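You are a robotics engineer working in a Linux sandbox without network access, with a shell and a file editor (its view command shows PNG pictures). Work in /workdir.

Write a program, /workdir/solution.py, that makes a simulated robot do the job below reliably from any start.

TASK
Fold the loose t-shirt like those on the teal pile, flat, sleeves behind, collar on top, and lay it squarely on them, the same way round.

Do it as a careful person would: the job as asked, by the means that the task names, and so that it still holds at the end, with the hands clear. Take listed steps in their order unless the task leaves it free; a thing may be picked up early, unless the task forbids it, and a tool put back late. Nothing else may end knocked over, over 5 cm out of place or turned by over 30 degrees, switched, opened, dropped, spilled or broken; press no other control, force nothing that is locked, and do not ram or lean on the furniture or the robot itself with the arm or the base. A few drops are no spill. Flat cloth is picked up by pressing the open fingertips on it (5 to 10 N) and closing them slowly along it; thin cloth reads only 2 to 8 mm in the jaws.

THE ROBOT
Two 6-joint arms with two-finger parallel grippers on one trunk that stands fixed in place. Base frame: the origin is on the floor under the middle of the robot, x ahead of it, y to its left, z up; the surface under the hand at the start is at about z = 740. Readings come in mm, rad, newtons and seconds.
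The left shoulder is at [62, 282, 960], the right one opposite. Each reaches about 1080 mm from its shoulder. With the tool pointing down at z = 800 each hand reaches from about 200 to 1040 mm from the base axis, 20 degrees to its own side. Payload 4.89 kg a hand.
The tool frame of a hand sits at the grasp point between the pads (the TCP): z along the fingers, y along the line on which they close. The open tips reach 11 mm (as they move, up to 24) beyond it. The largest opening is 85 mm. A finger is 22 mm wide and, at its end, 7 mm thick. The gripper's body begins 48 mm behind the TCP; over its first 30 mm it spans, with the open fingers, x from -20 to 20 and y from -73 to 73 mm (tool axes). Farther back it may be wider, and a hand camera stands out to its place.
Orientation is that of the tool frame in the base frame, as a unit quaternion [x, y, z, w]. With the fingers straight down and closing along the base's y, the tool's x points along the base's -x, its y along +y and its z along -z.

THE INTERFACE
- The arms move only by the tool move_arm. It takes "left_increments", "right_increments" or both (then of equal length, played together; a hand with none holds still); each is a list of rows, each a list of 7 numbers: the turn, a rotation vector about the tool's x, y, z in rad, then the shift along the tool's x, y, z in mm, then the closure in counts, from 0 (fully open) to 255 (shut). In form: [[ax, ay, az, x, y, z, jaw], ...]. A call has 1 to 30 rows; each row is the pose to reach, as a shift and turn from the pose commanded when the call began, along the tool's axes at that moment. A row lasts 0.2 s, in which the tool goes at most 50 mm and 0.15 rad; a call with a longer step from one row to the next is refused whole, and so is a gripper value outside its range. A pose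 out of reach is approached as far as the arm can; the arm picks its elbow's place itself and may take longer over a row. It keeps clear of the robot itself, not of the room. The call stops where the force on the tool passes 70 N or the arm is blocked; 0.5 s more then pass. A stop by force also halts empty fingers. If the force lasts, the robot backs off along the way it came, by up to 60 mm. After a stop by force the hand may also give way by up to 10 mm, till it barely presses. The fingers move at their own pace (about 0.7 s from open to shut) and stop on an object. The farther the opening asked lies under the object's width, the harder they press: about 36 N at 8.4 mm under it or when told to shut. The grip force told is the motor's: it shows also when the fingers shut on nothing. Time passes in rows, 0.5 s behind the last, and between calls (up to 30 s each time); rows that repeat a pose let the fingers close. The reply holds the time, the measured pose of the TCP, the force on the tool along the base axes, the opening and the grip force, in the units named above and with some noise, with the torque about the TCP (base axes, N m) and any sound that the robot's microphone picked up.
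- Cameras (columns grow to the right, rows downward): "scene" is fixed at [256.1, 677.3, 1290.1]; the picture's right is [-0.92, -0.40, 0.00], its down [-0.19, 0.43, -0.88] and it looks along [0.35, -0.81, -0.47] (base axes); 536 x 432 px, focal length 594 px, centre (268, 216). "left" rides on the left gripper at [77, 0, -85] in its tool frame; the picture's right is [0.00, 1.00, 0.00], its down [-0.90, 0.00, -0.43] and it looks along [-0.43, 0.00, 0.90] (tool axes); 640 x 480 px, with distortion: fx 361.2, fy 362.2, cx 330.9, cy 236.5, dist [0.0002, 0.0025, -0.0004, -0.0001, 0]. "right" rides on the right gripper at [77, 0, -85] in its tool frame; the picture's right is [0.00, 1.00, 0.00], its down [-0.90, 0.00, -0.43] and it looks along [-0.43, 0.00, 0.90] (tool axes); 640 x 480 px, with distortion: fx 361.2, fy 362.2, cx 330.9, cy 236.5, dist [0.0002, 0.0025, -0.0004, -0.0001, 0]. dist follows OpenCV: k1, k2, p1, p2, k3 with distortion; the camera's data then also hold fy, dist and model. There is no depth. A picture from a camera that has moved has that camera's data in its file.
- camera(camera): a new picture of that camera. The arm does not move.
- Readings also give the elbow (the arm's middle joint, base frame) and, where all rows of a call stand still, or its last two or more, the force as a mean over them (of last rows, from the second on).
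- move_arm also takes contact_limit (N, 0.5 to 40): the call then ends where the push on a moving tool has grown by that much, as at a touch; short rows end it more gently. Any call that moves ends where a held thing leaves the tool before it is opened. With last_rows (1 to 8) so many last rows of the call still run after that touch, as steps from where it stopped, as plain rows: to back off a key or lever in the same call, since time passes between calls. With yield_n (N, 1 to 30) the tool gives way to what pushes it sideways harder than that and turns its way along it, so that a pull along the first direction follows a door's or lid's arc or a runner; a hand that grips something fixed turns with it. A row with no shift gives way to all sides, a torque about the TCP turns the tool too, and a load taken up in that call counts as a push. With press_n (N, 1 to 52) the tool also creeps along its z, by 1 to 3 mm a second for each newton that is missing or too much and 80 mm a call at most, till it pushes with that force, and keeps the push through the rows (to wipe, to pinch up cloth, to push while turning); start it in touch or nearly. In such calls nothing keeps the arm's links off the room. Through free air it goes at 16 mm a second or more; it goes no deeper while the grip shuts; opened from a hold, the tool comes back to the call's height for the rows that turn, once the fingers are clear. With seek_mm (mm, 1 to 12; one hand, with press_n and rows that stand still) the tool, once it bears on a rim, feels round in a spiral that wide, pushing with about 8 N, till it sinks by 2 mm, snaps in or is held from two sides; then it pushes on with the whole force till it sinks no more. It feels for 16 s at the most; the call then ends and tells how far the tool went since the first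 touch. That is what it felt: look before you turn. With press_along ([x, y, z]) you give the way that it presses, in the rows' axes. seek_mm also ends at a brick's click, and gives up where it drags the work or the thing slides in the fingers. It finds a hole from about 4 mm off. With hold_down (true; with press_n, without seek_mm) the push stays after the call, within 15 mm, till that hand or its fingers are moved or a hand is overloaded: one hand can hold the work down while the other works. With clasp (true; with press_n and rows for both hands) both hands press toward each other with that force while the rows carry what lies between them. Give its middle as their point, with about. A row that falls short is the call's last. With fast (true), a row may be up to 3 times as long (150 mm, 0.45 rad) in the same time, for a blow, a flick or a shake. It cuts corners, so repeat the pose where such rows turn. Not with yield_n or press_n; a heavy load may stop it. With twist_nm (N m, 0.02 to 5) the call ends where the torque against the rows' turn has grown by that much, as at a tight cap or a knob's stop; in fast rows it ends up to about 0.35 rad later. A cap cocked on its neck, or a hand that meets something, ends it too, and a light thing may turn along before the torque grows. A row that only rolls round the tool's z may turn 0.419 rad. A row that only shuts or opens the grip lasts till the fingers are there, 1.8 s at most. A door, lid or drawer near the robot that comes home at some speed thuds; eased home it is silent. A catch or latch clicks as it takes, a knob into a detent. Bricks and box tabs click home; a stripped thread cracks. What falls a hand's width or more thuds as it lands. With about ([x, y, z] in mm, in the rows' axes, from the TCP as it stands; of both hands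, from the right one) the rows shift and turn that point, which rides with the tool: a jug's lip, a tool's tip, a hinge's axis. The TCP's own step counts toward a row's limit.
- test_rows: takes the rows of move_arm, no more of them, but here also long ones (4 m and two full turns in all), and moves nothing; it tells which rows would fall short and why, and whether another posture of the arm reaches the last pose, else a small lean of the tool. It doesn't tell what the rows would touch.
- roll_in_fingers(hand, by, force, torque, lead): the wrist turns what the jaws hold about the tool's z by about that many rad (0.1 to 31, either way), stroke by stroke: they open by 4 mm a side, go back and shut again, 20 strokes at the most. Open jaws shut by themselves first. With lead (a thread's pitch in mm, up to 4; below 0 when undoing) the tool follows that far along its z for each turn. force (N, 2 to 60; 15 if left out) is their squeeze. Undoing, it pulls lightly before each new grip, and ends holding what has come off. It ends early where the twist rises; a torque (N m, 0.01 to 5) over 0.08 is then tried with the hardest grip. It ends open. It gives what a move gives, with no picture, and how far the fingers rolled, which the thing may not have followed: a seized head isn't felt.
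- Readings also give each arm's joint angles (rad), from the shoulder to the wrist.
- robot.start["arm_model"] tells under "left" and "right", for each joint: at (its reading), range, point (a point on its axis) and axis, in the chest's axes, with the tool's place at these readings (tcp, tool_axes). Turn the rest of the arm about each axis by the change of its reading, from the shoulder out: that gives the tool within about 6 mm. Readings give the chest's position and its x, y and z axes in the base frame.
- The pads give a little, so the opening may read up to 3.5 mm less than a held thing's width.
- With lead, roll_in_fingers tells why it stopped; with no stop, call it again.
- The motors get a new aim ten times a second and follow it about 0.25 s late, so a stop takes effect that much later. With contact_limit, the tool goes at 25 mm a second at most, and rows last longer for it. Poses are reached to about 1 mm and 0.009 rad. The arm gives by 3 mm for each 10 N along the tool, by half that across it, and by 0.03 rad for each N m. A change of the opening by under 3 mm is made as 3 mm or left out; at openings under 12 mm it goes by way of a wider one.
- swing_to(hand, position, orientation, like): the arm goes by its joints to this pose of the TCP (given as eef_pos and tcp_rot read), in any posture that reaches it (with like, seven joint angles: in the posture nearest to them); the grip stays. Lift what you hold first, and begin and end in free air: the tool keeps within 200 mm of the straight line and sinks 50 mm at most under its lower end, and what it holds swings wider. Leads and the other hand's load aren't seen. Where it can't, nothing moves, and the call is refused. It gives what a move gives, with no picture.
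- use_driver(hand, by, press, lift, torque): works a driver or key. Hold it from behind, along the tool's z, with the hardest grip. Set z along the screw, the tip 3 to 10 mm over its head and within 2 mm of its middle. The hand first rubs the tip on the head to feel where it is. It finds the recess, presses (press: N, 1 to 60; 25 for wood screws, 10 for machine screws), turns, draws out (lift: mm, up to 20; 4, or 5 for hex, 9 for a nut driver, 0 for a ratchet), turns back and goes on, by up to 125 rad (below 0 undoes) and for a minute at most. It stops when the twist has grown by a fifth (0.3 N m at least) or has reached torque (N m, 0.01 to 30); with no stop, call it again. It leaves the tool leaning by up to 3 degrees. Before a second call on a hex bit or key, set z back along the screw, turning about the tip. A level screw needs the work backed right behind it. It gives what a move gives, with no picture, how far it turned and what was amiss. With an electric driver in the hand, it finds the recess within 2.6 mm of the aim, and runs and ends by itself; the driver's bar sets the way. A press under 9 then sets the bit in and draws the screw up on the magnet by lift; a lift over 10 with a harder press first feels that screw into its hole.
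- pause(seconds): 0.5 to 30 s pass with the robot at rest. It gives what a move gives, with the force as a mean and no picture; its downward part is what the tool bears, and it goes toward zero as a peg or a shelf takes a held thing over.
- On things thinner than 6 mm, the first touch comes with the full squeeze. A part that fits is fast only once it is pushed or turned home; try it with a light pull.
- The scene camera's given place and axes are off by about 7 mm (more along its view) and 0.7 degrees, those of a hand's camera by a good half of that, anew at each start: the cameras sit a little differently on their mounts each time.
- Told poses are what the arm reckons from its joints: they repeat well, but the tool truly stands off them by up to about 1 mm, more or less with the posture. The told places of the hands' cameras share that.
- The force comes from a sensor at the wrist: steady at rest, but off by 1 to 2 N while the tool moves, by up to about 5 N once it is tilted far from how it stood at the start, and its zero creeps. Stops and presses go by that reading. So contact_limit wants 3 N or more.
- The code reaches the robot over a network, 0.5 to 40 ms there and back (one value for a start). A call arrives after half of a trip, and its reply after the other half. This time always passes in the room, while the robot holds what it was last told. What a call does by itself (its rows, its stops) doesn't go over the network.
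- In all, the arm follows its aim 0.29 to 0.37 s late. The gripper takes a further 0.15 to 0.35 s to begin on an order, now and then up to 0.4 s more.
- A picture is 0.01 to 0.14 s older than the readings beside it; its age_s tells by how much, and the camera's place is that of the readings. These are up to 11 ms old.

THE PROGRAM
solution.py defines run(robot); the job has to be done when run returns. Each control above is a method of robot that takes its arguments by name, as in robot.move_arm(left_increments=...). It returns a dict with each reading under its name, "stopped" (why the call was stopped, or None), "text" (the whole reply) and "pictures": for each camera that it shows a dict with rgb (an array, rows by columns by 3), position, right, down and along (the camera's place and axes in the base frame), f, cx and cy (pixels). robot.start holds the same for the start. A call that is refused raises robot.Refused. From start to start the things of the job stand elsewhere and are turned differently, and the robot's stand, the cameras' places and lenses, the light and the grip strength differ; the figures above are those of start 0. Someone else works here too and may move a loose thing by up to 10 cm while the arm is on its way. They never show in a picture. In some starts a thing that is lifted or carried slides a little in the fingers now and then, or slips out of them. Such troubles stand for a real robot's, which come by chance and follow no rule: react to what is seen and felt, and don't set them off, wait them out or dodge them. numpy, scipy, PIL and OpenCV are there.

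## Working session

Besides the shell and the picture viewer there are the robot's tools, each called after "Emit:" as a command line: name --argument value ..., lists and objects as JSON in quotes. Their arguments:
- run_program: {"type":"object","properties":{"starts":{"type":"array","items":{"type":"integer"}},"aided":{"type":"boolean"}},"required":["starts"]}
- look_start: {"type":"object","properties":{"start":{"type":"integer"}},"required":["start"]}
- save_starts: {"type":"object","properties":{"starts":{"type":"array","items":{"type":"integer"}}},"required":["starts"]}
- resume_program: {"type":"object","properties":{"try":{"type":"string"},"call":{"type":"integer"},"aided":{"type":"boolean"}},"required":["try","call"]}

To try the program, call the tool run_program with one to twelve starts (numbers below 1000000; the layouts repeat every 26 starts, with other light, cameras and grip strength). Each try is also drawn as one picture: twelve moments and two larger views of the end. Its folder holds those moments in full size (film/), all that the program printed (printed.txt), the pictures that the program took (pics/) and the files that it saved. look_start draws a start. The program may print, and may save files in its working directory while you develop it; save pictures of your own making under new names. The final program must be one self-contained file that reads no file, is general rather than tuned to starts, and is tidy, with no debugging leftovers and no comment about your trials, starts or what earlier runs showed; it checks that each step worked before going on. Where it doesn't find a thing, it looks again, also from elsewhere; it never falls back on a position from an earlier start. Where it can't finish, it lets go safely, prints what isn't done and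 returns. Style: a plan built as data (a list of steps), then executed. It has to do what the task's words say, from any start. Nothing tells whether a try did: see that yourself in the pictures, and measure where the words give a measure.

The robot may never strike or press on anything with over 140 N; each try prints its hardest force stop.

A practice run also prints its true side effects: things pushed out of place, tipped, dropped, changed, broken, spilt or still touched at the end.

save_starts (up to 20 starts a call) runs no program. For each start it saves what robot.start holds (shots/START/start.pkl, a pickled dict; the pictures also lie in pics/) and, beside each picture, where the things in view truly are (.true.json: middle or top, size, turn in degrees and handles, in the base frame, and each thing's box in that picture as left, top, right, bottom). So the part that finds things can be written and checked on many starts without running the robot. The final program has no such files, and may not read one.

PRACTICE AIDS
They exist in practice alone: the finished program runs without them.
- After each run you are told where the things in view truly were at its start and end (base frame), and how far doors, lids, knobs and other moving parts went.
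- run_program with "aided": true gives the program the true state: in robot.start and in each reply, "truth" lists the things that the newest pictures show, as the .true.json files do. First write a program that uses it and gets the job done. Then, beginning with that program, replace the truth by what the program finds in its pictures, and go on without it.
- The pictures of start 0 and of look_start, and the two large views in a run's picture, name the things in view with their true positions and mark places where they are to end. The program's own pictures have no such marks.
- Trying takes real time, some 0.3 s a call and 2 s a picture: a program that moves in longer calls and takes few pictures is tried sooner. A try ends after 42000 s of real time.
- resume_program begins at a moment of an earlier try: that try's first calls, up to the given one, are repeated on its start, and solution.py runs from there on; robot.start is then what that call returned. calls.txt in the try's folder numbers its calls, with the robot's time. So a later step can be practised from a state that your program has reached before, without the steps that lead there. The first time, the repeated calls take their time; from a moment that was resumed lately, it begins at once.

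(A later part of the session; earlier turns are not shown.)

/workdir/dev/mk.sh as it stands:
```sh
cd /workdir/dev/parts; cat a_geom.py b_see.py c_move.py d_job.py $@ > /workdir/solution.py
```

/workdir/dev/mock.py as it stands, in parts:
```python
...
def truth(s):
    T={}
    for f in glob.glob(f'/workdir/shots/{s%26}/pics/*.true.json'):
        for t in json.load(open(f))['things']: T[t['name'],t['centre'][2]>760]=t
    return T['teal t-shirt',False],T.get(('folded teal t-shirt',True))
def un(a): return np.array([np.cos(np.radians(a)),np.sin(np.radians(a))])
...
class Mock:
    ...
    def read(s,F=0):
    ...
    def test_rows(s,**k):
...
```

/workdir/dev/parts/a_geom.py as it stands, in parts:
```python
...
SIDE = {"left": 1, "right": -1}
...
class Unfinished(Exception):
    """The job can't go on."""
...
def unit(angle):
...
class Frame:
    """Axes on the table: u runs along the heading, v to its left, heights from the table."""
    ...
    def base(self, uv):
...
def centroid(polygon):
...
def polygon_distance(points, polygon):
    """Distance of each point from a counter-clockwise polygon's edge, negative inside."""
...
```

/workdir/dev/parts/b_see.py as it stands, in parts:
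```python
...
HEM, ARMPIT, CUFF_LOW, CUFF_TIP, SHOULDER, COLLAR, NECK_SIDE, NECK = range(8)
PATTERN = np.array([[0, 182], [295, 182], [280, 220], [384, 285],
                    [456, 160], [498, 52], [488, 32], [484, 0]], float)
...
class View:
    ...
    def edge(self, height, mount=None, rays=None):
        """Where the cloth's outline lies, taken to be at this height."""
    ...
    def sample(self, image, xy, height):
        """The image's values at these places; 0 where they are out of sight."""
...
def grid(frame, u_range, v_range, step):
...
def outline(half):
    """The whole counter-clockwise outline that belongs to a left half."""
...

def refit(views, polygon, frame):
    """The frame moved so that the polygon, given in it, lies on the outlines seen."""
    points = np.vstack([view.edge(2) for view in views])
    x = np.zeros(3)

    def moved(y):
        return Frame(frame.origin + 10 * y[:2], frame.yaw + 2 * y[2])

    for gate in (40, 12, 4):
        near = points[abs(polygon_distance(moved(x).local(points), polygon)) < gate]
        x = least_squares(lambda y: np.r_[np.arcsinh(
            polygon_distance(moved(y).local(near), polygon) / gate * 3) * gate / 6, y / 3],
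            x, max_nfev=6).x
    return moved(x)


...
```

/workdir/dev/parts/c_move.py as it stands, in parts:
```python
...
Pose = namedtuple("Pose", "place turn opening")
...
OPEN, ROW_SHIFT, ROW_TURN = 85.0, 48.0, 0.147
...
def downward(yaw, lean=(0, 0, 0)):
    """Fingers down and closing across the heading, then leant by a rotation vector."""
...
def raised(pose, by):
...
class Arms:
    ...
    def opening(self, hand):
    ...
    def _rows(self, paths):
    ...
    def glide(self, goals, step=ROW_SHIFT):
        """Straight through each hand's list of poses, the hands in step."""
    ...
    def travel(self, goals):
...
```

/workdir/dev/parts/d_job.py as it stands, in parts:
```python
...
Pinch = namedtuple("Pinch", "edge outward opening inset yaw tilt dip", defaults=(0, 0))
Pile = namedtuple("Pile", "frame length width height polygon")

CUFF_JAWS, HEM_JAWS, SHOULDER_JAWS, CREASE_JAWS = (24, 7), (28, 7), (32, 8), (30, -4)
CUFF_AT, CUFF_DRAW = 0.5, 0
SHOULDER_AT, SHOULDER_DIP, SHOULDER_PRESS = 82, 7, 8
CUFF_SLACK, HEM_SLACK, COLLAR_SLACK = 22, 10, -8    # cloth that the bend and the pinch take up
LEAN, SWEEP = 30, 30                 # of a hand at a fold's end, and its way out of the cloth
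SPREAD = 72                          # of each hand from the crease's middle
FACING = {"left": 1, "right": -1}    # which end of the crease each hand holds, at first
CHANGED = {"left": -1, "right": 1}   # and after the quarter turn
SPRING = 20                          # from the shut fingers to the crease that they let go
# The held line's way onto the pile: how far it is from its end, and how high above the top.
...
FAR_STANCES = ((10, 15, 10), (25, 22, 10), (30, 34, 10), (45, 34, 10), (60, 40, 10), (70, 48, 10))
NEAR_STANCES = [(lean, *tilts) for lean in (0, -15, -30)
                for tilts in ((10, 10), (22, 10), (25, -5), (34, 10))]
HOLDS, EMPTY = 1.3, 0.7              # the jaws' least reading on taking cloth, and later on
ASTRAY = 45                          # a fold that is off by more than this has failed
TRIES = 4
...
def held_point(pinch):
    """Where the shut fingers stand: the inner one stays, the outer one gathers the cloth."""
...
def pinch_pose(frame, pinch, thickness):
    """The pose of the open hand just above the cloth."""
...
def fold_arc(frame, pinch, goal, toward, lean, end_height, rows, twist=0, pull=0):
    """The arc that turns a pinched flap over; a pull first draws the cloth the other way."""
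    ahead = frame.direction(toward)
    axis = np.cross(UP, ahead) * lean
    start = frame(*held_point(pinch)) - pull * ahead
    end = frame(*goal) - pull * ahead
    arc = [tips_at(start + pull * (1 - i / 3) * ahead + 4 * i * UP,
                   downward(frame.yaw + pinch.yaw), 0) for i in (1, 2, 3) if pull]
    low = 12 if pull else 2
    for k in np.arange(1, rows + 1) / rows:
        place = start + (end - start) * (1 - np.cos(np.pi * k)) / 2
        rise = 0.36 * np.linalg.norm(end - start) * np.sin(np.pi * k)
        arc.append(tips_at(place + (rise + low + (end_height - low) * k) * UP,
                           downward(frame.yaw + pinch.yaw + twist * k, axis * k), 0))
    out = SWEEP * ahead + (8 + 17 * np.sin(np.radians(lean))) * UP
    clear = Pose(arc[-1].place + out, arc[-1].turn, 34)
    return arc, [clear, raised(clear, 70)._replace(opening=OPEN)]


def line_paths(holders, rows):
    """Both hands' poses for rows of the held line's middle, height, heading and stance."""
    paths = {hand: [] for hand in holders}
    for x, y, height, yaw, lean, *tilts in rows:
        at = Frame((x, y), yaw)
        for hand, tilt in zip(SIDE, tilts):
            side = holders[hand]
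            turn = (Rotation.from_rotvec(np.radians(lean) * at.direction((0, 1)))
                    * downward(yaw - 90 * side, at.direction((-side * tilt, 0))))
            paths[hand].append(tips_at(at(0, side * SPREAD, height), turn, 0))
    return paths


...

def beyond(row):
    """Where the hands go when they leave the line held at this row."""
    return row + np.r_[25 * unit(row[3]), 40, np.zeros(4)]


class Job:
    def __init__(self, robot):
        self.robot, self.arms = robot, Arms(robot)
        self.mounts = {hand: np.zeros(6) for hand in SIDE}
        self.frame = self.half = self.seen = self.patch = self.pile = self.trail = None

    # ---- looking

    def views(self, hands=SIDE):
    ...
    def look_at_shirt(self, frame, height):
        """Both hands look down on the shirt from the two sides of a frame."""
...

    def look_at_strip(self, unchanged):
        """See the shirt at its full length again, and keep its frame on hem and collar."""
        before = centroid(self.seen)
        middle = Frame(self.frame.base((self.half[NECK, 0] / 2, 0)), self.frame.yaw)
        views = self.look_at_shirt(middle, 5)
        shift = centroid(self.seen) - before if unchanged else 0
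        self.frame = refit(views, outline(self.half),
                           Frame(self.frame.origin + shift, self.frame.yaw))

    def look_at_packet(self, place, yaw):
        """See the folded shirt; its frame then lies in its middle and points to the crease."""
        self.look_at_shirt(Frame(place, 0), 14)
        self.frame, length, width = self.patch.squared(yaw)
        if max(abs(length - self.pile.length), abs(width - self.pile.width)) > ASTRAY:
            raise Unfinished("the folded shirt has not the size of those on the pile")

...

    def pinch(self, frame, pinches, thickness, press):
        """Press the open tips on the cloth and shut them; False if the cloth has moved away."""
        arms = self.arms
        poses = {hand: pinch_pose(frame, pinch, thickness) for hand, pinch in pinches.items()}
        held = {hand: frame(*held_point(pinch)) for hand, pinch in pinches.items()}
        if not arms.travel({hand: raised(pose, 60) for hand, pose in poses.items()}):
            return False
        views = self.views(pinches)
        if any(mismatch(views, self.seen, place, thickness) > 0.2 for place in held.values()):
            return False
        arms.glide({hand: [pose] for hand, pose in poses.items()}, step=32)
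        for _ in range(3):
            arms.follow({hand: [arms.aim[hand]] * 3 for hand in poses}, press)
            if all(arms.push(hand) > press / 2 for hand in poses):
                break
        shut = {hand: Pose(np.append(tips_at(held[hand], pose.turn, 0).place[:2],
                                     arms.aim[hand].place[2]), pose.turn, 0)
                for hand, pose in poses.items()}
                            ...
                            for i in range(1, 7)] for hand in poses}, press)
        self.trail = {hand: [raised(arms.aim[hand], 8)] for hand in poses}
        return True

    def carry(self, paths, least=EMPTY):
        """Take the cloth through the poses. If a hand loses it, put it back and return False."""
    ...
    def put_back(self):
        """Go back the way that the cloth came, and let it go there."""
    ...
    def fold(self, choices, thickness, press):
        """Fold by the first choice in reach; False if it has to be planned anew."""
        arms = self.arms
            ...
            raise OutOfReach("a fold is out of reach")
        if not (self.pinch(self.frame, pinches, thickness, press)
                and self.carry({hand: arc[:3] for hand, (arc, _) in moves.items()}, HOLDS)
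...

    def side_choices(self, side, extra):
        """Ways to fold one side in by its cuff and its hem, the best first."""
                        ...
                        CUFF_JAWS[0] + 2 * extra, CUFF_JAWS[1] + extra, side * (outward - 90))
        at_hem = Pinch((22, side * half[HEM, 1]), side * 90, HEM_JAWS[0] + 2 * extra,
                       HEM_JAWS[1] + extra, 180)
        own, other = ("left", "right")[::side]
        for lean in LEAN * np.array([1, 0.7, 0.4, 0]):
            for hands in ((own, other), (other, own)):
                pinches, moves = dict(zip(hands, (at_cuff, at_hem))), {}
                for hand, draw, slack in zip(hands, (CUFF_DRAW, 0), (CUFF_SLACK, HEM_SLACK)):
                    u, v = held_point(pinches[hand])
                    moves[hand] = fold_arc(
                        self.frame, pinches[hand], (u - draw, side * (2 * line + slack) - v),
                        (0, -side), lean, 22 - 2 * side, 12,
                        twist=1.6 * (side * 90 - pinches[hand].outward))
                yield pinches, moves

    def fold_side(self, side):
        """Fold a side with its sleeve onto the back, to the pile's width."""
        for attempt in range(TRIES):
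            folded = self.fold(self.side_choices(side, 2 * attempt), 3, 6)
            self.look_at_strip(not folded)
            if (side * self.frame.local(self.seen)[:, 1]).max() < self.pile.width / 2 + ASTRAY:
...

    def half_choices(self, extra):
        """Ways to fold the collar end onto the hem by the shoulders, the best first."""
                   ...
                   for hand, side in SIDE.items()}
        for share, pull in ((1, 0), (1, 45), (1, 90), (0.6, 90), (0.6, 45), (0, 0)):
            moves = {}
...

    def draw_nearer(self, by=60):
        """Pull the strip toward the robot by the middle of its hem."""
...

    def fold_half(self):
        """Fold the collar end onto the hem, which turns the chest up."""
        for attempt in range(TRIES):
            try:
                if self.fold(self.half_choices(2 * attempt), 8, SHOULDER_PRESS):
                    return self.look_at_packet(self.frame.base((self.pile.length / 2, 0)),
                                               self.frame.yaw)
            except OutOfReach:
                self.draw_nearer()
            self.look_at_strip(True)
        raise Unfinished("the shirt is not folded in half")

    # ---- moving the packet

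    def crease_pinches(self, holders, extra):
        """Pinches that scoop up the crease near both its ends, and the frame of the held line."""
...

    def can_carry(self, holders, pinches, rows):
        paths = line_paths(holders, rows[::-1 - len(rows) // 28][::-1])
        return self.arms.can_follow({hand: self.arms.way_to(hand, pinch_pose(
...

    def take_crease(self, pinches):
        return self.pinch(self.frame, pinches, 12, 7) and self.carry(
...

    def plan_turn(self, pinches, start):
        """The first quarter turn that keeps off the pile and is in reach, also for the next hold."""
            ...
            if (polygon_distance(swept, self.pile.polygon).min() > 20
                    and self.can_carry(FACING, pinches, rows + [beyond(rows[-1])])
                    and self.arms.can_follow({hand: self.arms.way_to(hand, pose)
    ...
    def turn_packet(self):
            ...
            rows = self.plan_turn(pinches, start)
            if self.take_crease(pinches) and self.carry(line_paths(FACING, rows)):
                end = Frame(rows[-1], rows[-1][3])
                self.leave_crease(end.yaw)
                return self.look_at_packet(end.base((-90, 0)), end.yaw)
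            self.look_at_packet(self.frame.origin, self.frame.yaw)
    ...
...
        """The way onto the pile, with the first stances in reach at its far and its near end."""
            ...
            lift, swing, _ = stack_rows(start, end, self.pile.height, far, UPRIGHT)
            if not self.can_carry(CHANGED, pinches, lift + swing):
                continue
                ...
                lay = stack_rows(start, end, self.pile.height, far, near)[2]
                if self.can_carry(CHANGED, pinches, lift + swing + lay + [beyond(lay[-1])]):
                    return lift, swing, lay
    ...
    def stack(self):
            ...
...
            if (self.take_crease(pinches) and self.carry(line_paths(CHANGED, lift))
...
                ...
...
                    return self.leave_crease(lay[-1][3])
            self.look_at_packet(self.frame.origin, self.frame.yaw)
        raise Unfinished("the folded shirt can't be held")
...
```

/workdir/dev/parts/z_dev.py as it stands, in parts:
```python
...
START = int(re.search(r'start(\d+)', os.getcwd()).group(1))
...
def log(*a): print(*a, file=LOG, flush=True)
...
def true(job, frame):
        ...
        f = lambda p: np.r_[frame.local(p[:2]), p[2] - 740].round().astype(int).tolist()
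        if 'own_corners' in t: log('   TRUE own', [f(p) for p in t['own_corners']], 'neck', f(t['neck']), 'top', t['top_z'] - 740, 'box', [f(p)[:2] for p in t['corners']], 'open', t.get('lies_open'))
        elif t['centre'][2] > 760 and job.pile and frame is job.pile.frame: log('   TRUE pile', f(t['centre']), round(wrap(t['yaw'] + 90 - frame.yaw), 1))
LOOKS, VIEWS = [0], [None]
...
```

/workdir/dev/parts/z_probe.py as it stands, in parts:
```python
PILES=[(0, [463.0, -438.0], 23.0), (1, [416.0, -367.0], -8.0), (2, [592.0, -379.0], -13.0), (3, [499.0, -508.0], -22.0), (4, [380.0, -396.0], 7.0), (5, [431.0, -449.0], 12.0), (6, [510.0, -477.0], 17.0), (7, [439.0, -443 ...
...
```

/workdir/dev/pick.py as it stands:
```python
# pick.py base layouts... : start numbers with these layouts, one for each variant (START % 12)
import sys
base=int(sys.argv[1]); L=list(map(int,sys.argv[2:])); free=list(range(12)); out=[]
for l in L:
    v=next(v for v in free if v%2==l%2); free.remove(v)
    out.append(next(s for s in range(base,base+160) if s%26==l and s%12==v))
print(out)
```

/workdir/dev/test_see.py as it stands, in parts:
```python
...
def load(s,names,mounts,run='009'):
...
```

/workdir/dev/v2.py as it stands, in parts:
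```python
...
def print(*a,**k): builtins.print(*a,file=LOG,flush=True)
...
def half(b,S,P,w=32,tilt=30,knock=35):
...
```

```bash
cd /workdir; python3 - <<'EOF'
p='/workdir/dev/parts/d_job.py'; s=open(p).read()
def rep(a,b,n=1):
    global s
    assert s.count(a)>=1,a
    s=s.replace(a,b)
rep('(24, 7), (28, 7), (32, 8), (30, -4)\nCUFF_AT, CUFF_DRAW = 0.5, 0','(24, 7), (28, 7), (33, 9), (40, 3)\nCUFF_AT = 0.67')
rep('= 82, 7, 8','= 81, 7, 8')
rep('= 22, 10, -8 ','= 25, 11, -24 ')
rep('SPRING = 20 ','SPRING = 26 ')
rep('''HOLDS, EMPTY = 1.3, 0.7              # the jaws' least reading on taking cloth, and later on''',
'''EMPTY, HOLDS, HOLDS_ALL = 0.7, 1.4, 4.6     # the jaws' reading: no cloth, some, all the layers''')
rep('''        self.trail = {hand: [raised(arms.aim[hand], 8)] for hand in poses}
        return True
''','''        self.trail = {hand: [raised(arms.aim[hand], 4)] for hand in poses}
        if all(arms.opening(hand) >= HOLDS for hand in poses):
            return True
        self.put_back()
        return False
''')
rep('''"""Press the open tips on the cloth and shut them; False if the cloth has moved away."""''','''"""Press the open tips on the cloth and shut them; False if it has moved or is missed."""''')
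rep('''    def pinch(self, frame, pinches, thickness, press):''','''    def pinch(self, pinches, thickness, press):''')
rep('''        arms = self.arms
        poses = {hand: pinch_pose(frame,''','''        arms, frame = self.arms, self.frame
        poses = {hand: pinch_pose(frame,''')
rep('self.pinch(self.frame, ','self.pinch(')
rep('''        if not (self.pinch(pinches, thickness, press)
                and self.carry({hand: arc[:3] for hand, (arc, _) in moves.items()}, HOLDS)
                and self.carry({hand: arc[3:] for hand, (arc, _) in moves.items()})):
            return False''','''        if not (self.pinch(pinches, thickness, press)
                and self.carry({hand: arc[:3] for hand, (arc, _) in moves.items()}, HOLDS)
                and self.carry({hand: arc[3:] for hand, (arc, _) in moves.items()})):
            return False''')
a=s.index('        at_hem = Pinch((22'); b=s.index('    def fold_side(')
s=s[:a]+'''        own, other = ("left", "right")[::side]
        for lean, hands, up in product(LEAN * np.array([1, 0.6, 0]), ((own, other), (other, own)),
                                       (22, 36, 50)):
            at_hem = Pinch((up, side * half[HEM, 1]), side * 90, HEM_JAWS[0] + 2 * extra,
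                           HEM_JAWS[1] + extra, 180)
            pinches, moves = dict(zip(hands, (at_cuff, at_hem))), {}
            for hand, slack in zip(hands, (CUFF_SLACK, HEM_SLACK)):
                u, v = held_point(pinches[hand])
                moves[hand] = fold_arc(self.frame, pinches[hand], (u, side * (2 * line + slack) - v),
                                       (0, -side), lean, 22 - 2 * side, 12,
                                       twist=1.6 * (side * 90 - pinches[hand].outward))
            yield pinches, moves

'''+s[b:]
a=s.index('    def look_at_strip('); b=s.index('    def look_at_packet(')
s=s[:a]+'''    def look_at_length(self, unchanged):
        """See the shirt at its full length again, and keep its frame on hem and collar."""
        before = centroid(self.seen)
        middle = Frame(self.frame.base((self.half[NECK, 0] / 2, 0)), self.frame.yaw)
        rim = np.vstack([view.edge(2) for view in self.look_at_shirt(middle, 5)])
        rim = rim[polygon_distance(rim, self.seen) < 15]
        shift = centroid(self.seen) - before if unchanged else 0
        self.frame = refit(rim, outline(self.half), Frame(self.frame.origin + shift, self.frame.yaw))

'''+s[b:]
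rep('self.look_at_strip(not folded)','self.look_at_length(not folded)')
a=s.index('    def fold_half('); b=s.index('    # ---- moving the packet')
s=s[:a]+'''    def fold_half(self):
        """Fold the collar end onto the hem, which turns the chest up."""
        for attempt in range(TRIES):
            self.frame, length, _ = self.patch.squared(self.frame.yaw)
            if length < self.half[NECK, 0] - ASTRAY:
                break
            try:
                if self.fold(self.half_choices(2 * attempt), 8, SHOULDER_PRESS):
                    return self.look_at_packet(self.frame.base((-length / 4, 0)), self.frame.yaw)
            except OutOfReach:
                self.draw_nearer()
            self.look_at_shirt(self.frame, 5)
        raise Unfinished("the shirt is not folded in half")

'''+s[b:]
rep('((1, 0), (1, 45), (1, 90), (0.6, 90), (0.6, 45), (0, 0))','product((1, 0.6, 0), (0, 35, 70, 105, 140))')
a=s.index('    def take_crease('); b=s.index('    def plan_turn(')
s=s[:a]+'''    def take_crease(self, pinches, least):
        return self.pinch(pinches, 12, 7) and self.carry(
            {hand: [raised(self.arms.aim[hand], by) for by in (12, 25)] for hand in pinches}, least)

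    def leave_crease(self, holders, row):
        """Open the hands while they go on along the heading, so that the crease rolls out."""
        paths = line_paths(holders, way_out(row), AJAR)
        self.arms.glide({hand: path[:1] for hand, path in paths.items()}, step=8)
        self.arms.glide({hand: path[1:] for hand, path in paths.items()}, step=25)

'''+s[b:]
a=s.index('def beyond(row)'); b=s.index('class Job:')
s=s[:a]+'''def way_out(row):
    """The rows by which the hands leave a line that they have laid down at this row."""
    return [row + np.r_[ahead * unit(row[3]), up, np.zeros(4)]
            for ahead, up in ((14, 0), (20, 20), (10, 50))]


'''+s[b:]
rep('def line_paths(holders, rows):','def line_paths(holders, rows, opening=0):')
rep('side * SPREAD, height), turn, 0))','side * SPREAD, height), turn, opening))')
rep('paths = line_paths(holders, rows[::-1 - len(rows) // 28][::-1])','paths = line_paths(holders, rows[::-1 - len(rows) // 25][::-1] + way_out(rows[-1]) * laid, AJAR)')
rep('def can_carry(self, holders, pinches, rows):','def can_carry(self, holders, pinches, rows, laid=True):')
rep('rows + [beyond(rows[-1])]','rows')
rep('lift + swing + lay + [beyond(lay[-1])]','lift + swing + lay')
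rep('pinches, lift + swing):','pinches, lift + swing, laid=False):')
rep('''            if self.take_crease(pinches) and self.carry(line_paths(FACING, rows)):
                end = Frame(rows[-1], rows[-1][3])
                self.leave_crease(end.yaw)
''','''            if self.take_crease(pinches, HOLDS_ALL if attempt < 1 else HOLDS) and self.carry(line_paths(FACING, rows)):
                self.leave_crease(FACING, rows[-1])
                end = Frame(rows[-1], rows[-1][3])
''')
rep('(self.take_crease(pinches) and','(self.take_crease(pinches, HOLDS_ALL if attempt < 2 else HOLDS) and')
rep('''                    return self.leave_crease(lay[-1][3])
''','''                    self.leave_crease(CHANGED, lay[-1])
                    self.arms.glide(line_paths(CHANGED, lay[6:3:-1], AJAR))
                    return
''')
rep('SPREAD = 72 ','AJAR = 36                            # the opening with which the jaws leave the cloth\nSPREAD = 72 ')
rep('arc[-1].turn, 34)','arc[-1].turn, AJAR)')
rep('for lean in (0, -15, -30)','for lean in (0, -15, -30, -45)')
open(p,'w').write(s)
p='/workdir/dev/parts/b_see.py'; s=open(p).read()
rep('''def refit(views, polygon, frame):
    """The frame moved so that the polygon, given in it, lies on the outlines seen."""
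    points = np.vstack([view.edge(2) for view in views])
''','''def refit(points, polygon, frame):
    """The frame moved so that the polygon, given in it, lies on the points near it."""
''')
open(p,'w').write(s)
p='/workdir/dev/parts/z_dev.py'; s=open(p).read()
rep('look_at_strip','look_at_length')
s+='''_pinch = Job.pinch
PINCHES = [0]
def pinch(s, pinches, thickness, press):
    ok = _pinch(s, pinches, thickness, press); PINCHES[0] += 1; ims = []
    for view in VIEWS[0]:
        p = pinches[view.hand]; at = Frame(s.frame.base(p.edge), s.frame.yaw + p.outward)
        _, xy = grid(at, (-80, 40), (-60, 60), .5); im = view.sample(view.rgb, xy, thickness / 2 + 1)[::-1, ::-1, ::-1]
        im = np.clip(im * (130 / np.percentile(im[..., 1], 40)), 0, 255).astype(np.uint8).copy()
        for a, b in ((p.inset - 7, p.inset), (p.inset + p.opening, p.inset + p.opening + 7)): cv2.rectangle(im, (98, int(80 + 2 * a)), (142, int(80 + 2 * b)), (0, 0, 255), 1)
        cv2.putText(im, '%s %.1f' % (view.hand[0], s.arms.opening(view.hand)), (3, 14), 0, .5, (0, 0, 255), 1); ims.append(im)
    cv2.imwrite('pinch%d.png' % PINCHES[0], np.vstack(ims)); return ok
Job.pinch = pinch
'''
open(p,'w').write(s)
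EOF
sed -n '/def plan_turn/,/^PLAN/p' dev/parts/d_job.py
python3 - <<'EOF'
import json,glob,numpy as np
out=[]
for s in range(26):
    T={}
    for f in glob.glob(f'/workdir/shots/{s}/pics/*.true.json'):
        for t in json.load(open(f))['things']: T[t['name'],t['centre'][2]>760]=t
    t=T['teal t-shirt',False]; c=np.array(t['own_corners'])[:,:2]; o=(c[0]+c[1])/2; d=np.array(t['neck'][:2])-o
    out.append((o.tolist(),round(float(np.degrees(np.arctan2(d[1],d[0]))),1)))
src=open('/workdir/dev/parts/z_probe.py').read().split('\n')[0]
open('/workdir/dev/parts/z_probe.py','w').write(src+'\nSHIRTS='+repr(out)+'''
class FakePatch:
    def __init__(s, poly, length): s.poly, s.length = poly, length
    def span(s, frame, axis, at): return np.array([-s.length / 2, s.length / 2 - (15 if s.length > 300 and abs(at) > 60 else 0)])
    def squared(s, yaw): return None, s.length, 210
def run(robot):
    job = Job(robot); arms = job.arms; out = open('log.txt', 'w'); marks = []
    arms.travel({h: Pose(np.array([540., 140 * s + 30, 1070]), downward(-90 * s), OPEN) for h, s in SIDE.items()})
    def can(paths):
        t = robot.test_rows(**arms._rows(paths))['text']
        m = '.' if 'short' not in t else ('l' if t.startswith('left') else 'r') + ('A' if 'other arm' in t else 'B' if 'body' in t else 'S' if 'itself' in t else 'J' if 'joint' in t else 'x')
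        marks.append(m); return m == '.'
    arms.can_follow = can; job.pinch = lambda *a: False
    for (n, c, yaw), (o, a) in zip(PILES, SHIRTS):
        del marks[:]; P = Frame(c, yaw); job.pile = Pile(P, 238, 207, 44, P.base([(-120, -105), (120, -105), (120, 105), (-120, 105)]))
        job.frame, job.half = Frame(o, a), PATTERN
        try:
            for side in (1, -1): job.fold(job.side_choices(side, 0), 3, 6); marks.append('|')
            job.frame = Frame(job.frame.base((245, 0)), a); job.seen = job.frame.base([(-245, 100), (253, 52), (253, -52), (-245, -100)]); job.patch = FakePatch(None, 490)
            k = len(marks); job.fold(job.half_choices(0), 8, 6); pull = 35 * ((len(marks) - k - 1) % 5); marks.append('|')
            job.frame = Frame(job.frame.base((pull - 130, 0)), a); job.patch = FakePatch(None, 240)
            rows = job.plan_turn(*job.crease_pinches(FACING, 0)); marks.append(str(rows[-1][:4].round()) + ' |')
            job.frame = Frame(Frame(rows[-1], rows[-1][3]).base((-95, 0)), rows[-1][3])
            r = job.plan_stack(*job.crease_pinches(CHANGED, 0)); marks.append(str(r[2][0][4:]) + str(r[2][-1][4:]))
        except Unfinished as e: marks.append('STOP ' + str(e))
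        print(n, *marks, file=out, flush=True)
''')
EOF
sh dev/mk.sh z_probe.py
```

```text
    def plan_turn(self, pinches, start):
        """The first quarter turn that keeps off the pile and is in reach, also for the next hold."""
        ways = (1, -1) if self.frame.origin[1] < 50 else (-1, 1)
        for stride, way, angle in product((10, 7, 4.5), ways, (102, 94, 110)):
            rows = turn_rows(start, way * angle, stride)
            swept = np.vstack([Frame(row, row[3]).base(
                [(u, v) for u in (-220, 75) for v in (-115, 0, 115)]) for row in rows])
            again = line_paths(CHANGED, [np.r_[rows[-1][:3], way * (angle - 6), UPRIGHT]])
            if (polygon_distance(swept, self.pile.polygon).min() > 20
                    and self.can_carry(FACING, pinches, rows)
                    and self.arms.can_follow({hand: self.arms.way_to(hand, pose)
                                              for hand, (pose,) in again.items()})):
                return rows
        raise OutOfReach("the folded shirt can't be turned")

    def turn_packet(self):
        """Draw the packet a quarter turn round, so that the hands can change ends."""
        for attempt in range(TRIES):
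            pinches, start = self.crease_pinches(FACING, 4 * attempt)
            rows = self.plan_turn(pinches, start)
            if self.take_crease(pinches, HOLDS_ALL if attempt < 1 else HOLDS) and self.carry(line_paths(FACING, rows)):
                self.leave_crease(FACING, rows[-1])
                end = Frame(rows[-1], rows[-1][3])
                return self.look_at_packet(end.base((-90, 0)), end.yaw)
            self.look_at_packet(self.frame.origin, self.frame.yaw)
        raise Unfinished("the folded shirt can't be held")

    def plan_stack(self, pinches, start):
        """The way onto the pile, with the first stances in reach at its far and its near end."""
        pile, length = self.pile.frame, self.patch.squared(self.frame.yaw)[1]
        end = Frame(pile.base((SPRING - length / 2, 0)),
                    start.yaw + wrap(pile.yaw + 180 - start.yaw))
        for far in FAR_STANCES:
            lift, swing, _ = stack_rows(start, end, self.pile.height, far, UPRIGHT)
            if not self.can_carry(CHANGED, pinches, lift + swing, laid=False):
                continue
            for near in NEAR_STANCES:
                lay = stack_rows(start, end, self.pile.height, far, near)[2]
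                if self.can_carry(CHANGED, pinches, lift + swing + lay):
                    return lift, swing, lay
        raise OutOfReach("the pile is out of reach")

    def stack(self):
        """Carry the packet the rest of the way round and lay it on the pile."""
        for attempt in range(TRIES):
            self.find_pile()
            pinches, start = self.crease_pinches(CHANGED, 4 * attempt)
            lift, swing, lay = self.plan_stack(pinches, start)
            if (self.take_crease(pinches, HOLDS_ALL if attempt < 2 else HOLDS) and self.carry(line_paths(CHANGED, lift))
                    and self.carry(line_paths(CHANGED, swing))):
                if not self.pile_is_there(self.views()):
                    self.put_back()
                elif self.carry(line_paths(CHANGED, lay)):
                    self.leave_crease(CHANGED, lay[-1])
                    self.arms.glide(line_paths(CHANGED, lay[6:3:-1], AJAR))
                    return
            self.look_at_packet(self.frame.origin, self.frame.yaw)
        raise Unfinished("the folded shirt can't be held")

    def inspect(self):
        """With the hands clear, see that the shirt lies chest up within the pile's edges."""
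        pile = self.pile
        self.arms.travel({"left": Pose(np.array([500.0, 150, TABLE + 280]), downward(-90), OPEN)})
        patch = Patch(self.look_at_pile(pile.frame.origin), pile.frame, pile.height + 15, 200)
        over = abs(pile.frame.local(patch.polygon)).max(0) - [pile.length / 2, pile.width / 2]
        u, v = pile.frame.local(patch.print_place())
        if over.max() > 25 or u > 0 or abs(v) > 25:
            raise Unfinished("the shirt does not lie squarely on the pile")


PLAN = [
```

Emit:
run_program --starts '[0]' --aided true

```text
start 0: the program ran to its end; ended at 9 s after 314 calls; force stops 0; side effects: none; picture: runs/015_start0/film.png
truly, at the start (base frame, mm): teal t-shirt middle [540.0, 103.0, 742.0], its own corners (two of the hem, then the upper outer ends) [[310.0, -115.0, 742.0], [256.0, 246.0, 742.0], [625.0, 393.0, 743.0], [706.0, -150.0, 743.0]], the middle of its top edge [761.0, 136.0, 742.0], 100% lying open; folded teal t-shirt middle [463.0, -438.0, 771.0], turned -67.0 degrees; folded teal t-shirt middle [470.0, -429.0, 750.0], turned -69.0 degrees
truly, at the end (base frame, mm): teal t-shirt middle [540.0, 103.0, 742.0], its own corners (two of the hem, then the upper outer ends) [[310.0, -115.0, 742.0], [256.0, 246.0, 742.0], [625.0, 393.0, 743.0], [706.0, -150.0, 743.0]], the middle of its top edge [761.0, 136.0, 742.0], 100% lying open; folded teal t-shirt middle [463.0, -438.0, 771.0], turned -67.0 degrees
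```

```bash
cd /workdir; cat runs/015_start0/log.txt
```

```text
0 . | . | . | . . [ 452. -151.   18. -102.] | . . [10. 15. 10.][ 0. 10. 10.]
1 . | rJ rJ rJ . | lB . | . . [ 528. -156.   18. -102.] | . . [10. 15. 10.][ 0. 10. 10.]
2 . | lJ lJ lJ . | rJ rJ rJ rJ lJ rJ rJ rJ rJ lJ rJ rJ rJ rJ lJ STOP a fold is out of reach
3 . | . | lB . | . . [441. 215.  18. 102.] | lJ lJ lJ lJ . . [60. 40. 10.][ 0. 10. 10.]
4 . | . | lB lB . | . . [ 467. -147.   18. -102.] | . lA lA lA lA lA lA lA . [10. 15. 10.][-15.  34.  10.]
5 . | . | . | . . [457. 221.  18. 102.] | . lA lA . [10. 15. 10.][ 0. 25. -5.]
6 . | . | . | . . [435. 258.  18. 102.] | lJ . . [25. 22. 10.][ 0. 10. 10.]
7 . | . | . | . . [518. 236.  18. 102.] | lJ . . [25. 22. 10.][ 0. 10. 10.]
8 . | rJ rJ rJ . | rJ rJ rJ rJ rJ rJ rJ rJ rJ rJ rJ rJ rJ rJ rJ STOP a fold is out of reach
9 . | lJ lJ lJ . | lB . | . . [ 557. -133.   18. -102.] | lJ . . [25. 22. 10.][ 0. 10. 10.]
10 . | . | lB rB . | . . [458. 152.  18. 102.] | lJ lJ . lA lA lA lA . [30. 34. 10.][-15.  10.  10.]
11 . | rJ rJ rJ . | . | rJ rJ rJ . . [ 443. -104.   18. -102.] | . . [10. 15. 10.][ 0. 10. 10.]
12 . | . | . | . . [501. 274.  18. 102.] | lJ . lJ . [25. 22. 10.][ 0. 22. 10.]
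13 . | rJ rJ rJ . | lB lB lB . | . . [ 543.  -97.   18. -102.] | . rB rB rB rB rB rB . [10. 15. 10.][-15.  25.  -5.]
14 . | . | lB lB lB . | . . [ 524. -150.   18. -102.] | . . [10. 15. 10.][ 0. 10. 10.]
15 . | . | lB lB lB . | . . [ 498. -181.   18. -102.] | lJ . . [25. 22. 10.][ 0. 10. 10.]
16 . | rJ rJ rJ . | . | . . [ 536. -177.   18. -102.] | . . [10. 15. 10.][ 0. 10. 10.]
17 . | rJ rJ rJ . | . | . . [ 514. -167.   18. -102.] | lJ . . [25. 22. 10.][ 0. 10. 10.]
18 . | . | lB . | . . [ 490. -188.   18. -102.] | lJ lJ lJ . . [45. 34. 10.][ 0. 10. 10.]
19 . | . | . | . . [ 459. -175.   18. -102.] | . . [10. 15. 10.][ 0. 10. 10.]
20 . | lB rJ rJ . | lB lB lB lB lB lB lB lB . | . . [ 501.  -94.   18. -102.] | . . [10. 15. 10.][ 0. 10. 10.]
21 . | . | lB . | . . [ 482. -197.   18. -102.] | lJ . . [25. 22. 10.][ 0. 10. 10.]
22 . | . | . | . . [472. 259.  18. 102.] | . lA lA lA lA . [10. 15. 10.][-15.  10.  10.]
23 . | lJ lJ lJ . | lB lB lB lB . | . . [ 589.  -84.   18. -102.] | lJ . . [25. 22. 10.][ 0. 10. 10.]
24 . | . | lB . | . . [432. 271.  18. 102.] | lJ . . [25. 22. 10.][ 0. 10. 10.]
25 . | . | lB . | . . [443. 219.  18. 102.] | . lA lA lA lA . [10. 15. 10.][-15.  10.  10.]
```

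```bash
cd /workdir; cat > dev/parts/z_var.py <<'EOF'
V = START % 12
SHOULDER_AT, SHOULDER_JAWS, SHOULDER_DIP = [(81, (33, 9), 7), (80, (34, 13), 7), (80, (32, 13), 2)][V % 3]
CREASE_JAWS, SPRING = [((40, 3), 26), ((38, 0), 24)][(V // 3) % 2]
log('variant', SHOULDER_AT, SHOULDER_JAWS, SHOULDER_DIP, '|', CREASE_JAWS)
EOF
sh dev/mk.sh z_dev.py z_var.py; (python3 dev/mock.py 2,20,13 & python3 dev/mock.py 4,8 5 9; wait); python3 dev/pick.py 360 2 13 8 23 20 3 4 7 24 11 12 9
```

```text
Stopped: the shirt does not lie squarely on the pile. Not done: check that it lies squarely
2 t=155 [-150. -104.] [112. 103.] []
Stopped: the shirt does not lie squarely on the pile. Not done: check that it lies squarely
4 t=164 [-150. -104.] [112. 104.] []
Stopped: the shirt does not lie squarely on the pile. Not done: check that it lies squarely
20 t=155 [-150. -104.] [112. 104.] []
Stopped: the shirt does not lie squarely on the pile. Not done: check that it lies squarely
8 t=174 [-151. -104.] [112. 105.] []
Stopped: the shirt does not lie squarely on the pile. Not done: check that it lies squarely
13 t=155 [-149. -106.] [112. 104.] []
[444, 481, 398, 387, 436, 497, 498, 475, 440, 453, 454, 503]
```

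Emit:
run_program --starts '[444,481,398,387,436,497,498,475,440,453,454,503]' --aided true

```text
start 444: the program ran to its end; ended at 129 s after 105 calls; force stops 0; side effects: none; picture: runs/016_start444/film.png
truly, at the start (base frame, mm): teal t-shirt middle [659.0, 122.0, 742.0], its own corners (two of the hem, then the upper outer ends) [[383.0, -35.0, 742.0], [418.0, 328.0, 742.0], [812.0, 383.0, 743.0], [759.0, -163.0, 743.0]], the middle of its top edge [882.0, 101.0, 742.0], 100% lying open; folded teal t-shirt middle [592.0, -379.0, 771.0], turned -103.0 degrees; folded teal t-shirt middle [601.0, -381.0, 750.0], turned -105.0 degrees
truly, at the end (base frame, mm): teal t-shirt middle [549.0, -79.0, 767.0], its own corners (two of the hem, then the upper outer ends) [[529.0, -48.0, 746.0], [604.0, -55.0, 750.0], [534.0, -95.0, 745.0], [487.0, -38.0, 787.0]], the middle of its top edge [562.0, -5.0, 742.0], 17% lying open; folded teal t-shirt middle [592.0, -379.0, 771.0], turned -103.0 degrees
Stopped: the folded shirt has not the size of those on the pile. Not done: lay the shirt on the pile; check that it lies squarely

start 481: the program ran to its end; ended at 121 s after 106 calls; force stops 0; side effects: none; picture: runs/016_start481/film.png
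truly, at the start (base frame, mm): teal t-shirt middle [531.0, 143.0, 742.0], its own corners (two of the hem, then the upper outer ends) [[280.0, -51.0, 742.0], [263.0, 314.0, 742.0], [645.0, 423.0, 743.0], [670.0, -125.0, 743.0]], the middle of its top edge [755.0, 154.0, 742.0], 100% lying open; folded teal t-shirt middle [365.0, -282.0, 771.0], turned -98.0 degrees; folded teal t-shirt middle [374.0, -286.0, 750.0], turned -100.0 degrees
truly, at the end (base frame, mm): teal t-shirt middle [347.0, -278.0, 794.0], its own corners (two of the hem, then the upper outer ends) [[457.0, -286.0, 791.0], [452.0, -333.0, 791.0], [394.0, -272.0, 790.0], [337.0, -189.0, 792.0]], the middle of its top edge [458.0, -284.0, 795.0], 26% lying open; folded teal t-shirt middle [365.0, -282.0, 771.0], turned -98.0 degrees; folded teal t-shirt middle [374.0, -286.0, 750.0], turned -100.0 degrees

start 398: the program ran to its end; ended at 125 s after 101 calls; force stops 0; side effects: none; picture: runs/016_start398/film.png
truly, at the start (base frame, mm): teal t-shirt middle [643.0, 125.0, 742.0], its own corners (two of the hem, then the upper outer ends) [[404.0, -84.0, 742.0], [365.0, 279.0, 743.0], [740.0, 411.0, 743.0], [798.0, -134.0, 743.0]], the middle of its top edge [866.0, 149.0, 742.0], 100% lying open; folded teal t-shirt middle [507.0, -329.0, 771.0], turned -94.0 degrees; folded teal t-shirt middle [516.0, -330.0, 750.0], turned -97.0 degrees
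truly, at the end (base frame, mm): teal t-shirt middle [497.0, -328.0, 794.0], its own corners (two of the hem, then the upper outer ends) [[614.0, -305.0, 797.0], [606.0, -364.0, 795.0], [491.0, -385.0, 790.0], [540.0, -306.0, 789.0]], the middle of its top edge [608.0, -341.0, 792.0], 28% lying open; folded teal t-shirt middle [507.0, -329.0, 771.0], turned -94.0 degrees; folded teal t-shirt middle [516.0, -330.0, 750.0], turned -97.0 degrees

start 387: the program ran to its end; ended at 124 s after 105 calls; force stops 0; side effects: none; picture: runs/016_start387/film.png
truly, at the start (base frame, mm): teal t-shirt middle [547.0, 162.0, 742.0], its own corners (two of the hem, then the upper outer ends) [[270.0, 6.0, 742.0], [307.0, 369.0, 742.0], [700.0, 423.0, 743.0], [646.0, -124.0, 743.0]], the middle of its top edge [770.0, 140.0, 742.0], 100% lying open; folded teal t-shirt middle [513.0, -363.0, 771.0], turned -113.0 degrees; folded teal t-shirt middle [523.0, -359.0, 750.0], turned -115.0 degrees
truly, at the end (base frame, mm): teal t-shirt middle [504.0, -353.0, 793.0], its own corners (two of the hem, then the upper outer ends) [[620.0, -384.0, 795.0], [583.0, -446.0, 790.0], [551.0, -322.0, 809.0], [525.0, -268.0, 793.0]], the middle of its top edge [619.0, -383.0, 798.0], 29% lying open; folded teal t-shirt middle [513.0, -363.0, 771.0], turned -113.0 degrees; folded teal t-shirt middle [523.0, -359.0, 750.0], turned -115.0 degrees

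start 436: the program ran to its end; ended at 124 s after 110 calls; force stops 0; side effects: none; picture: runs/016_start436/film.png
truly, at the start (base frame, mm): teal t-shirt middle [491.0, 147.0, 742.0], its own corners (two of the hem, then the upper outer ends) [[230.0, -34.0, 742.0], [233.0, 331.0, 743.0], [620.0, 420.0, 743.0], [616.0, -128.0, 743.0]], the middle of its top edge [715.0, 145.0, 742.0], 100% lying open; folded teal t-shirt middle [480.0, -384.0, 771.0], turned -75.0 degrees; folded teal t-shirt middle [490.0, -371.0, 750.0], turned -78.0 degrees
truly, at the end (base frame, mm): teal t-shirt middle [470.0, -383.0, 793.0], its own corners (two of the hem, then the upper outer ends) [[580.0, -329.0, 796.0], [585.0, -407.0, 790.0], [498.0, -365.0, 786.0], [465.0, -312.0, 790.0]], the middle of its top edge [584.0, -349.0, 792.0], 28% lying open; folded teal t-shirt middle [480.0, -384.0, 771.0], turned -75.0 degrees; folded teal t-shirt middle [490.0, -371.0, 750.0], turned -78.0 degrees

start 497: the program ran to its end; ended at 126 s after 104 calls; force stops 0; side effects: none; picture: runs/016_start497/film.png
truly, at the start (base frame, mm): teal t-shirt middle [497.0, -31.0, 742.0], its own corners (two of the hem, then the upper outer ends) [[224.0, -192.0, 742.0], [252.0, 171.0, 742.0], [645.0, 233.0, 743.0], [602.0, -314.0, 743.0]], the middle of its top edge [720.0, -48.0, 742.0], 100% lying open; folded teal t-shirt middle [499.0, -508.0, 771.0], turned -112.0 degrees; folded teal t-shirt middle [509.0, -505.0, 750.0], turned -114.0 degrees
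truly, at the end (base frame, mm): teal t-shirt middle [485.0, -510.0, 794.0], its own corners (two of the hem, then the upper outer ends) [[610.0, -539.0, 793.0], [567.0, -598.0, 798.0], [490.0, -554.0, 787.0], [517.0, -475.0, 790.0]], the middle of its top edge [581.0, -558.0, 789.0], 29% lying open; folded teal t-shirt middle [499.0, -508.0, 771.0], turned -112.0 degrees; folded teal t-shirt middle [509.0, -505.0, 750.0], turned -114.0 degrees

start 498: the program ran to its end; ended at 144 s after 122 calls; force stops 0; side effects: none; picture: runs/016_start498/film.png
truly, at the start (base frame, mm): teal t-shirt middle [490.0, 95.0, 742.0], its own corners (two of the hem, then the upper outer ends) [[239.0, -99.0, 742.0], [222.0, 265.0, 742.0], [604.0, 376.0, 743.0], [630.0, -173.0, 743.0]], the middle of its top edge [714.0, 106.0, 742.0], 100% lying open; folded teal t-shirt middle [380.0, -396.0, 771.0], turned -83.0 degrees; folded teal t-shirt middle [392.0, -386.0, 750.0], turned -86.0 degrees
truly, at the end (base frame, mm): teal t-shirt middle [353.0, -400.0, 793.0], its own corners (two of the hem, then the upper outer ends) [[459.0, -361.0, 798.0], [488.0, -442.0, 795.0], [387.0, -427.0, 786.0], [320.0, -295.0, 794.0]], the middle of its top edge [460.0, -386.0, 792.0], 29% lying open; folded teal t-shirt middle [375.0, -396.0, 771.0], turned -83.0 degrees; folded teal t-shirt middle [388.0, -386.0, 750.0], turned -86.0 degrees

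start 475: the program ran to its end; ended at 126 s after 99 calls; force stops 0; side effects: none; picture: runs/016_start475/film.png
truly, at the start (base frame, mm): teal t-shirt middle [613.0, -5.0, 742.0], its own corners (two of the hem, then the upper outer ends) [[355.0, -189.0, 742.0], [352.0, 176.0, 743.0], [738.0, 270.0, 743.0], [742.0, -278.0, 743.0]], the middle of its top edge [837.0, -3.0, 742.0], 100% lying open; folded teal t-shirt middle [439.0, -443.0, 771.0], turned -106.0 degrees; folded teal t-shirt middle [449.0, -444.0, 750.0], turned -109.0 degrees
truly, at the end (base frame, mm): teal t-shirt middle [420.0, -439.0, 794.0], its own corners (two of the hem, then the upper outer ends) [[523.0, -454.0, 797.0], [522.0, -497.0, 794.0], [461.0, -452.0, 786.0], [434.0, -368.0, 790.0]], the middle of its top edge [530.0, -472.0, 797.0], 27% lying open; folded teal t-shirt middle [439.0, -443.0, 771.0], turned -106.0 degrees; folded teal t-shirt middle [449.0, -444.0, 750.0], turned -109.0 degrees

start 440: the program ran to its end; ended at 128 s after 101 calls; force stops 0; side effects: none; picture: runs/016_start440/film.png
truly, at the start (base frame, mm): teal t-shirt middle [488.0, 24.0, 742.0], its own corners (two of the hem, then the upper outer ends) [[213.0, -134.0, 742.0], [245.0, 229.0, 742.0], [639.0, 287.0, 743.0], [590.0, -260.0, 743.0]], the middle of its top edge [711.0, 5.0, 742.0], 100% lying open; folded teal t-shirt middle [438.0, -489.0, 771.0], turned -100.0 degrees; folded teal t-shirt middle [447.0, -493.0, 750.0], turned -102.0 degrees
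truly, at the end (base frame, mm): teal t-shirt middle [414.0, -493.0, 794.0], its own corners (two of the hem, then the upper outer ends) [[522.0, -496.0, 799.0], [501.0, -560.0, 795.0], [452.0, -498.0, 786.0], [397.0, -446.0, 793.0]], the middle of its top edge [534.0, -502.0, 797.0], 28% lying open; folded teal t-shirt middle [438.0, -489.0, 771.0], turned -100.0 degrees; folded teal t-shirt middle [447.0, -493.0, 750.0], turned -102.0 degrees

start 453: the program ran to its end; ended at 137 s after 115 calls; force stops 0; side effects: none; picture: runs/016_start453/film.png
truly, at the start (base frame, mm): teal t-shirt middle [568.0, 102.0, 742.0], its own corners (two of the hem, then the upper outer ends) [[314.0, -89.0, 742.0], [303.0, 275.0, 742.0], [686.0, 380.0, 743.0], [703.0, -169.0, 743.0]], the middle of its top edge [792.0, 109.0, 742.0], 100% lying open; folded teal t-shirt middle [568.0, -345.0, 771.0], turned -87.0 degrees; folded teal t-shirt middle [578.0, -339.0, 750.0], turned -90.0 degrees
truly, at the end (base frame, mm): teal t-shirt middle [550.0, -345.0, 794.0], its own corners (two of the hem, then the upper outer ends) [[674.0, -308.0, 798.0], [667.0, -360.0, 797.0], [565.0, -390.0, 793.0], [528.0, -269.0, 791.0]], the middle of its top edge [660.0, -350.0, 795.0], 28% lying open; folded teal t-shirt middle [568.0, -345.0, 771.0], turned -87.0 degrees; folded teal t-shirt middle [578.0, -339.0, 750.0], turned -90.0 degrees

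start 454: the program ran to its end; ended at 128 s after 99 calls; force stops 0; side effects: none; picture: runs/016_start454/film.png
truly, at the start (base frame, mm): teal t-shirt middle [595.0, 33.0, 742.0], its own corners (two of the hem, then the upper outer ends) [[336.0, -150.0, 742.0], [335.0, 215.0, 742.0], [721.0, 308.0, 743.0], [723.0, -241.0, 743.0]], the middle of its top edge [819.0, 34.0, 742.0], 100% lying open; folded teal t-shirt middle [534.0, -488.0, 771.0], turned -60.0 degrees; folded teal t-shirt middle [540.0, -480.0, 750.0], turned -62.0 degrees
truly, at the end (base frame, mm): teal t-shirt middle [525.0, -498.0, 793.0], its own corners (two of the hem, then the upper outer ends) [[616.0, -409.0, 792.0], [645.0, -500.0, 795.0], [559.0, -520.0, 786.0], [532.0, -431.0, 790.0]], the middle of its top edge [621.0, -435.0, 788.0], 30% lying open; folded teal t-shirt middle [534.0, -488.0, 771.0], turned -60.0 degrees; folded teal t-shirt middle [540.0, -480.0, 750.0], turned -62.0 degrees

start 503: the program ran to its end; ended at 128 s after 103 calls; force stops 0; side effects: none; picture: runs/016_start503/film.png
truly, at the start (base frame, mm): teal t-shirt middle [623.0, 97.0, 742.0], its own corners (two of the hem, then the upper outer ends) [[332.0, -31.0, 742.0], [404.0, 327.0, 742.0], [801.0, 341.0, 743.0], [694.0, -197.0, 743.0]], the middle of its top edge [842.0, 53.0, 742.0], 100% lying open; folded teal t-shirt middle [579.0, -391.0, 771.0], turned -85.0 degrees; folded teal t-shirt middle [591.0, -382.0, 750.0], turned -87.0 degrees
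truly, at the end (base frame, mm): teal t-shirt middle [555.0, -102.0, 763.0], its own corners (two of the hem, then the upper outer ends) [[522.0, -42.0, 744.0], [614.0, -73.0, 749.0], [555.0, -127.0, 745.0], [485.0, -65.0, 752.0]], the middle of its top edge [587.0, -27.0, 744.0], 20% lying open; folded teal t-shirt middle [579.0, -391.0, 771.0], turned -85.0 degrees
Stopped: the folded shirt has not the size of those on the pile. Not done: lay the shirt on the pile; check that it lies squarely
```

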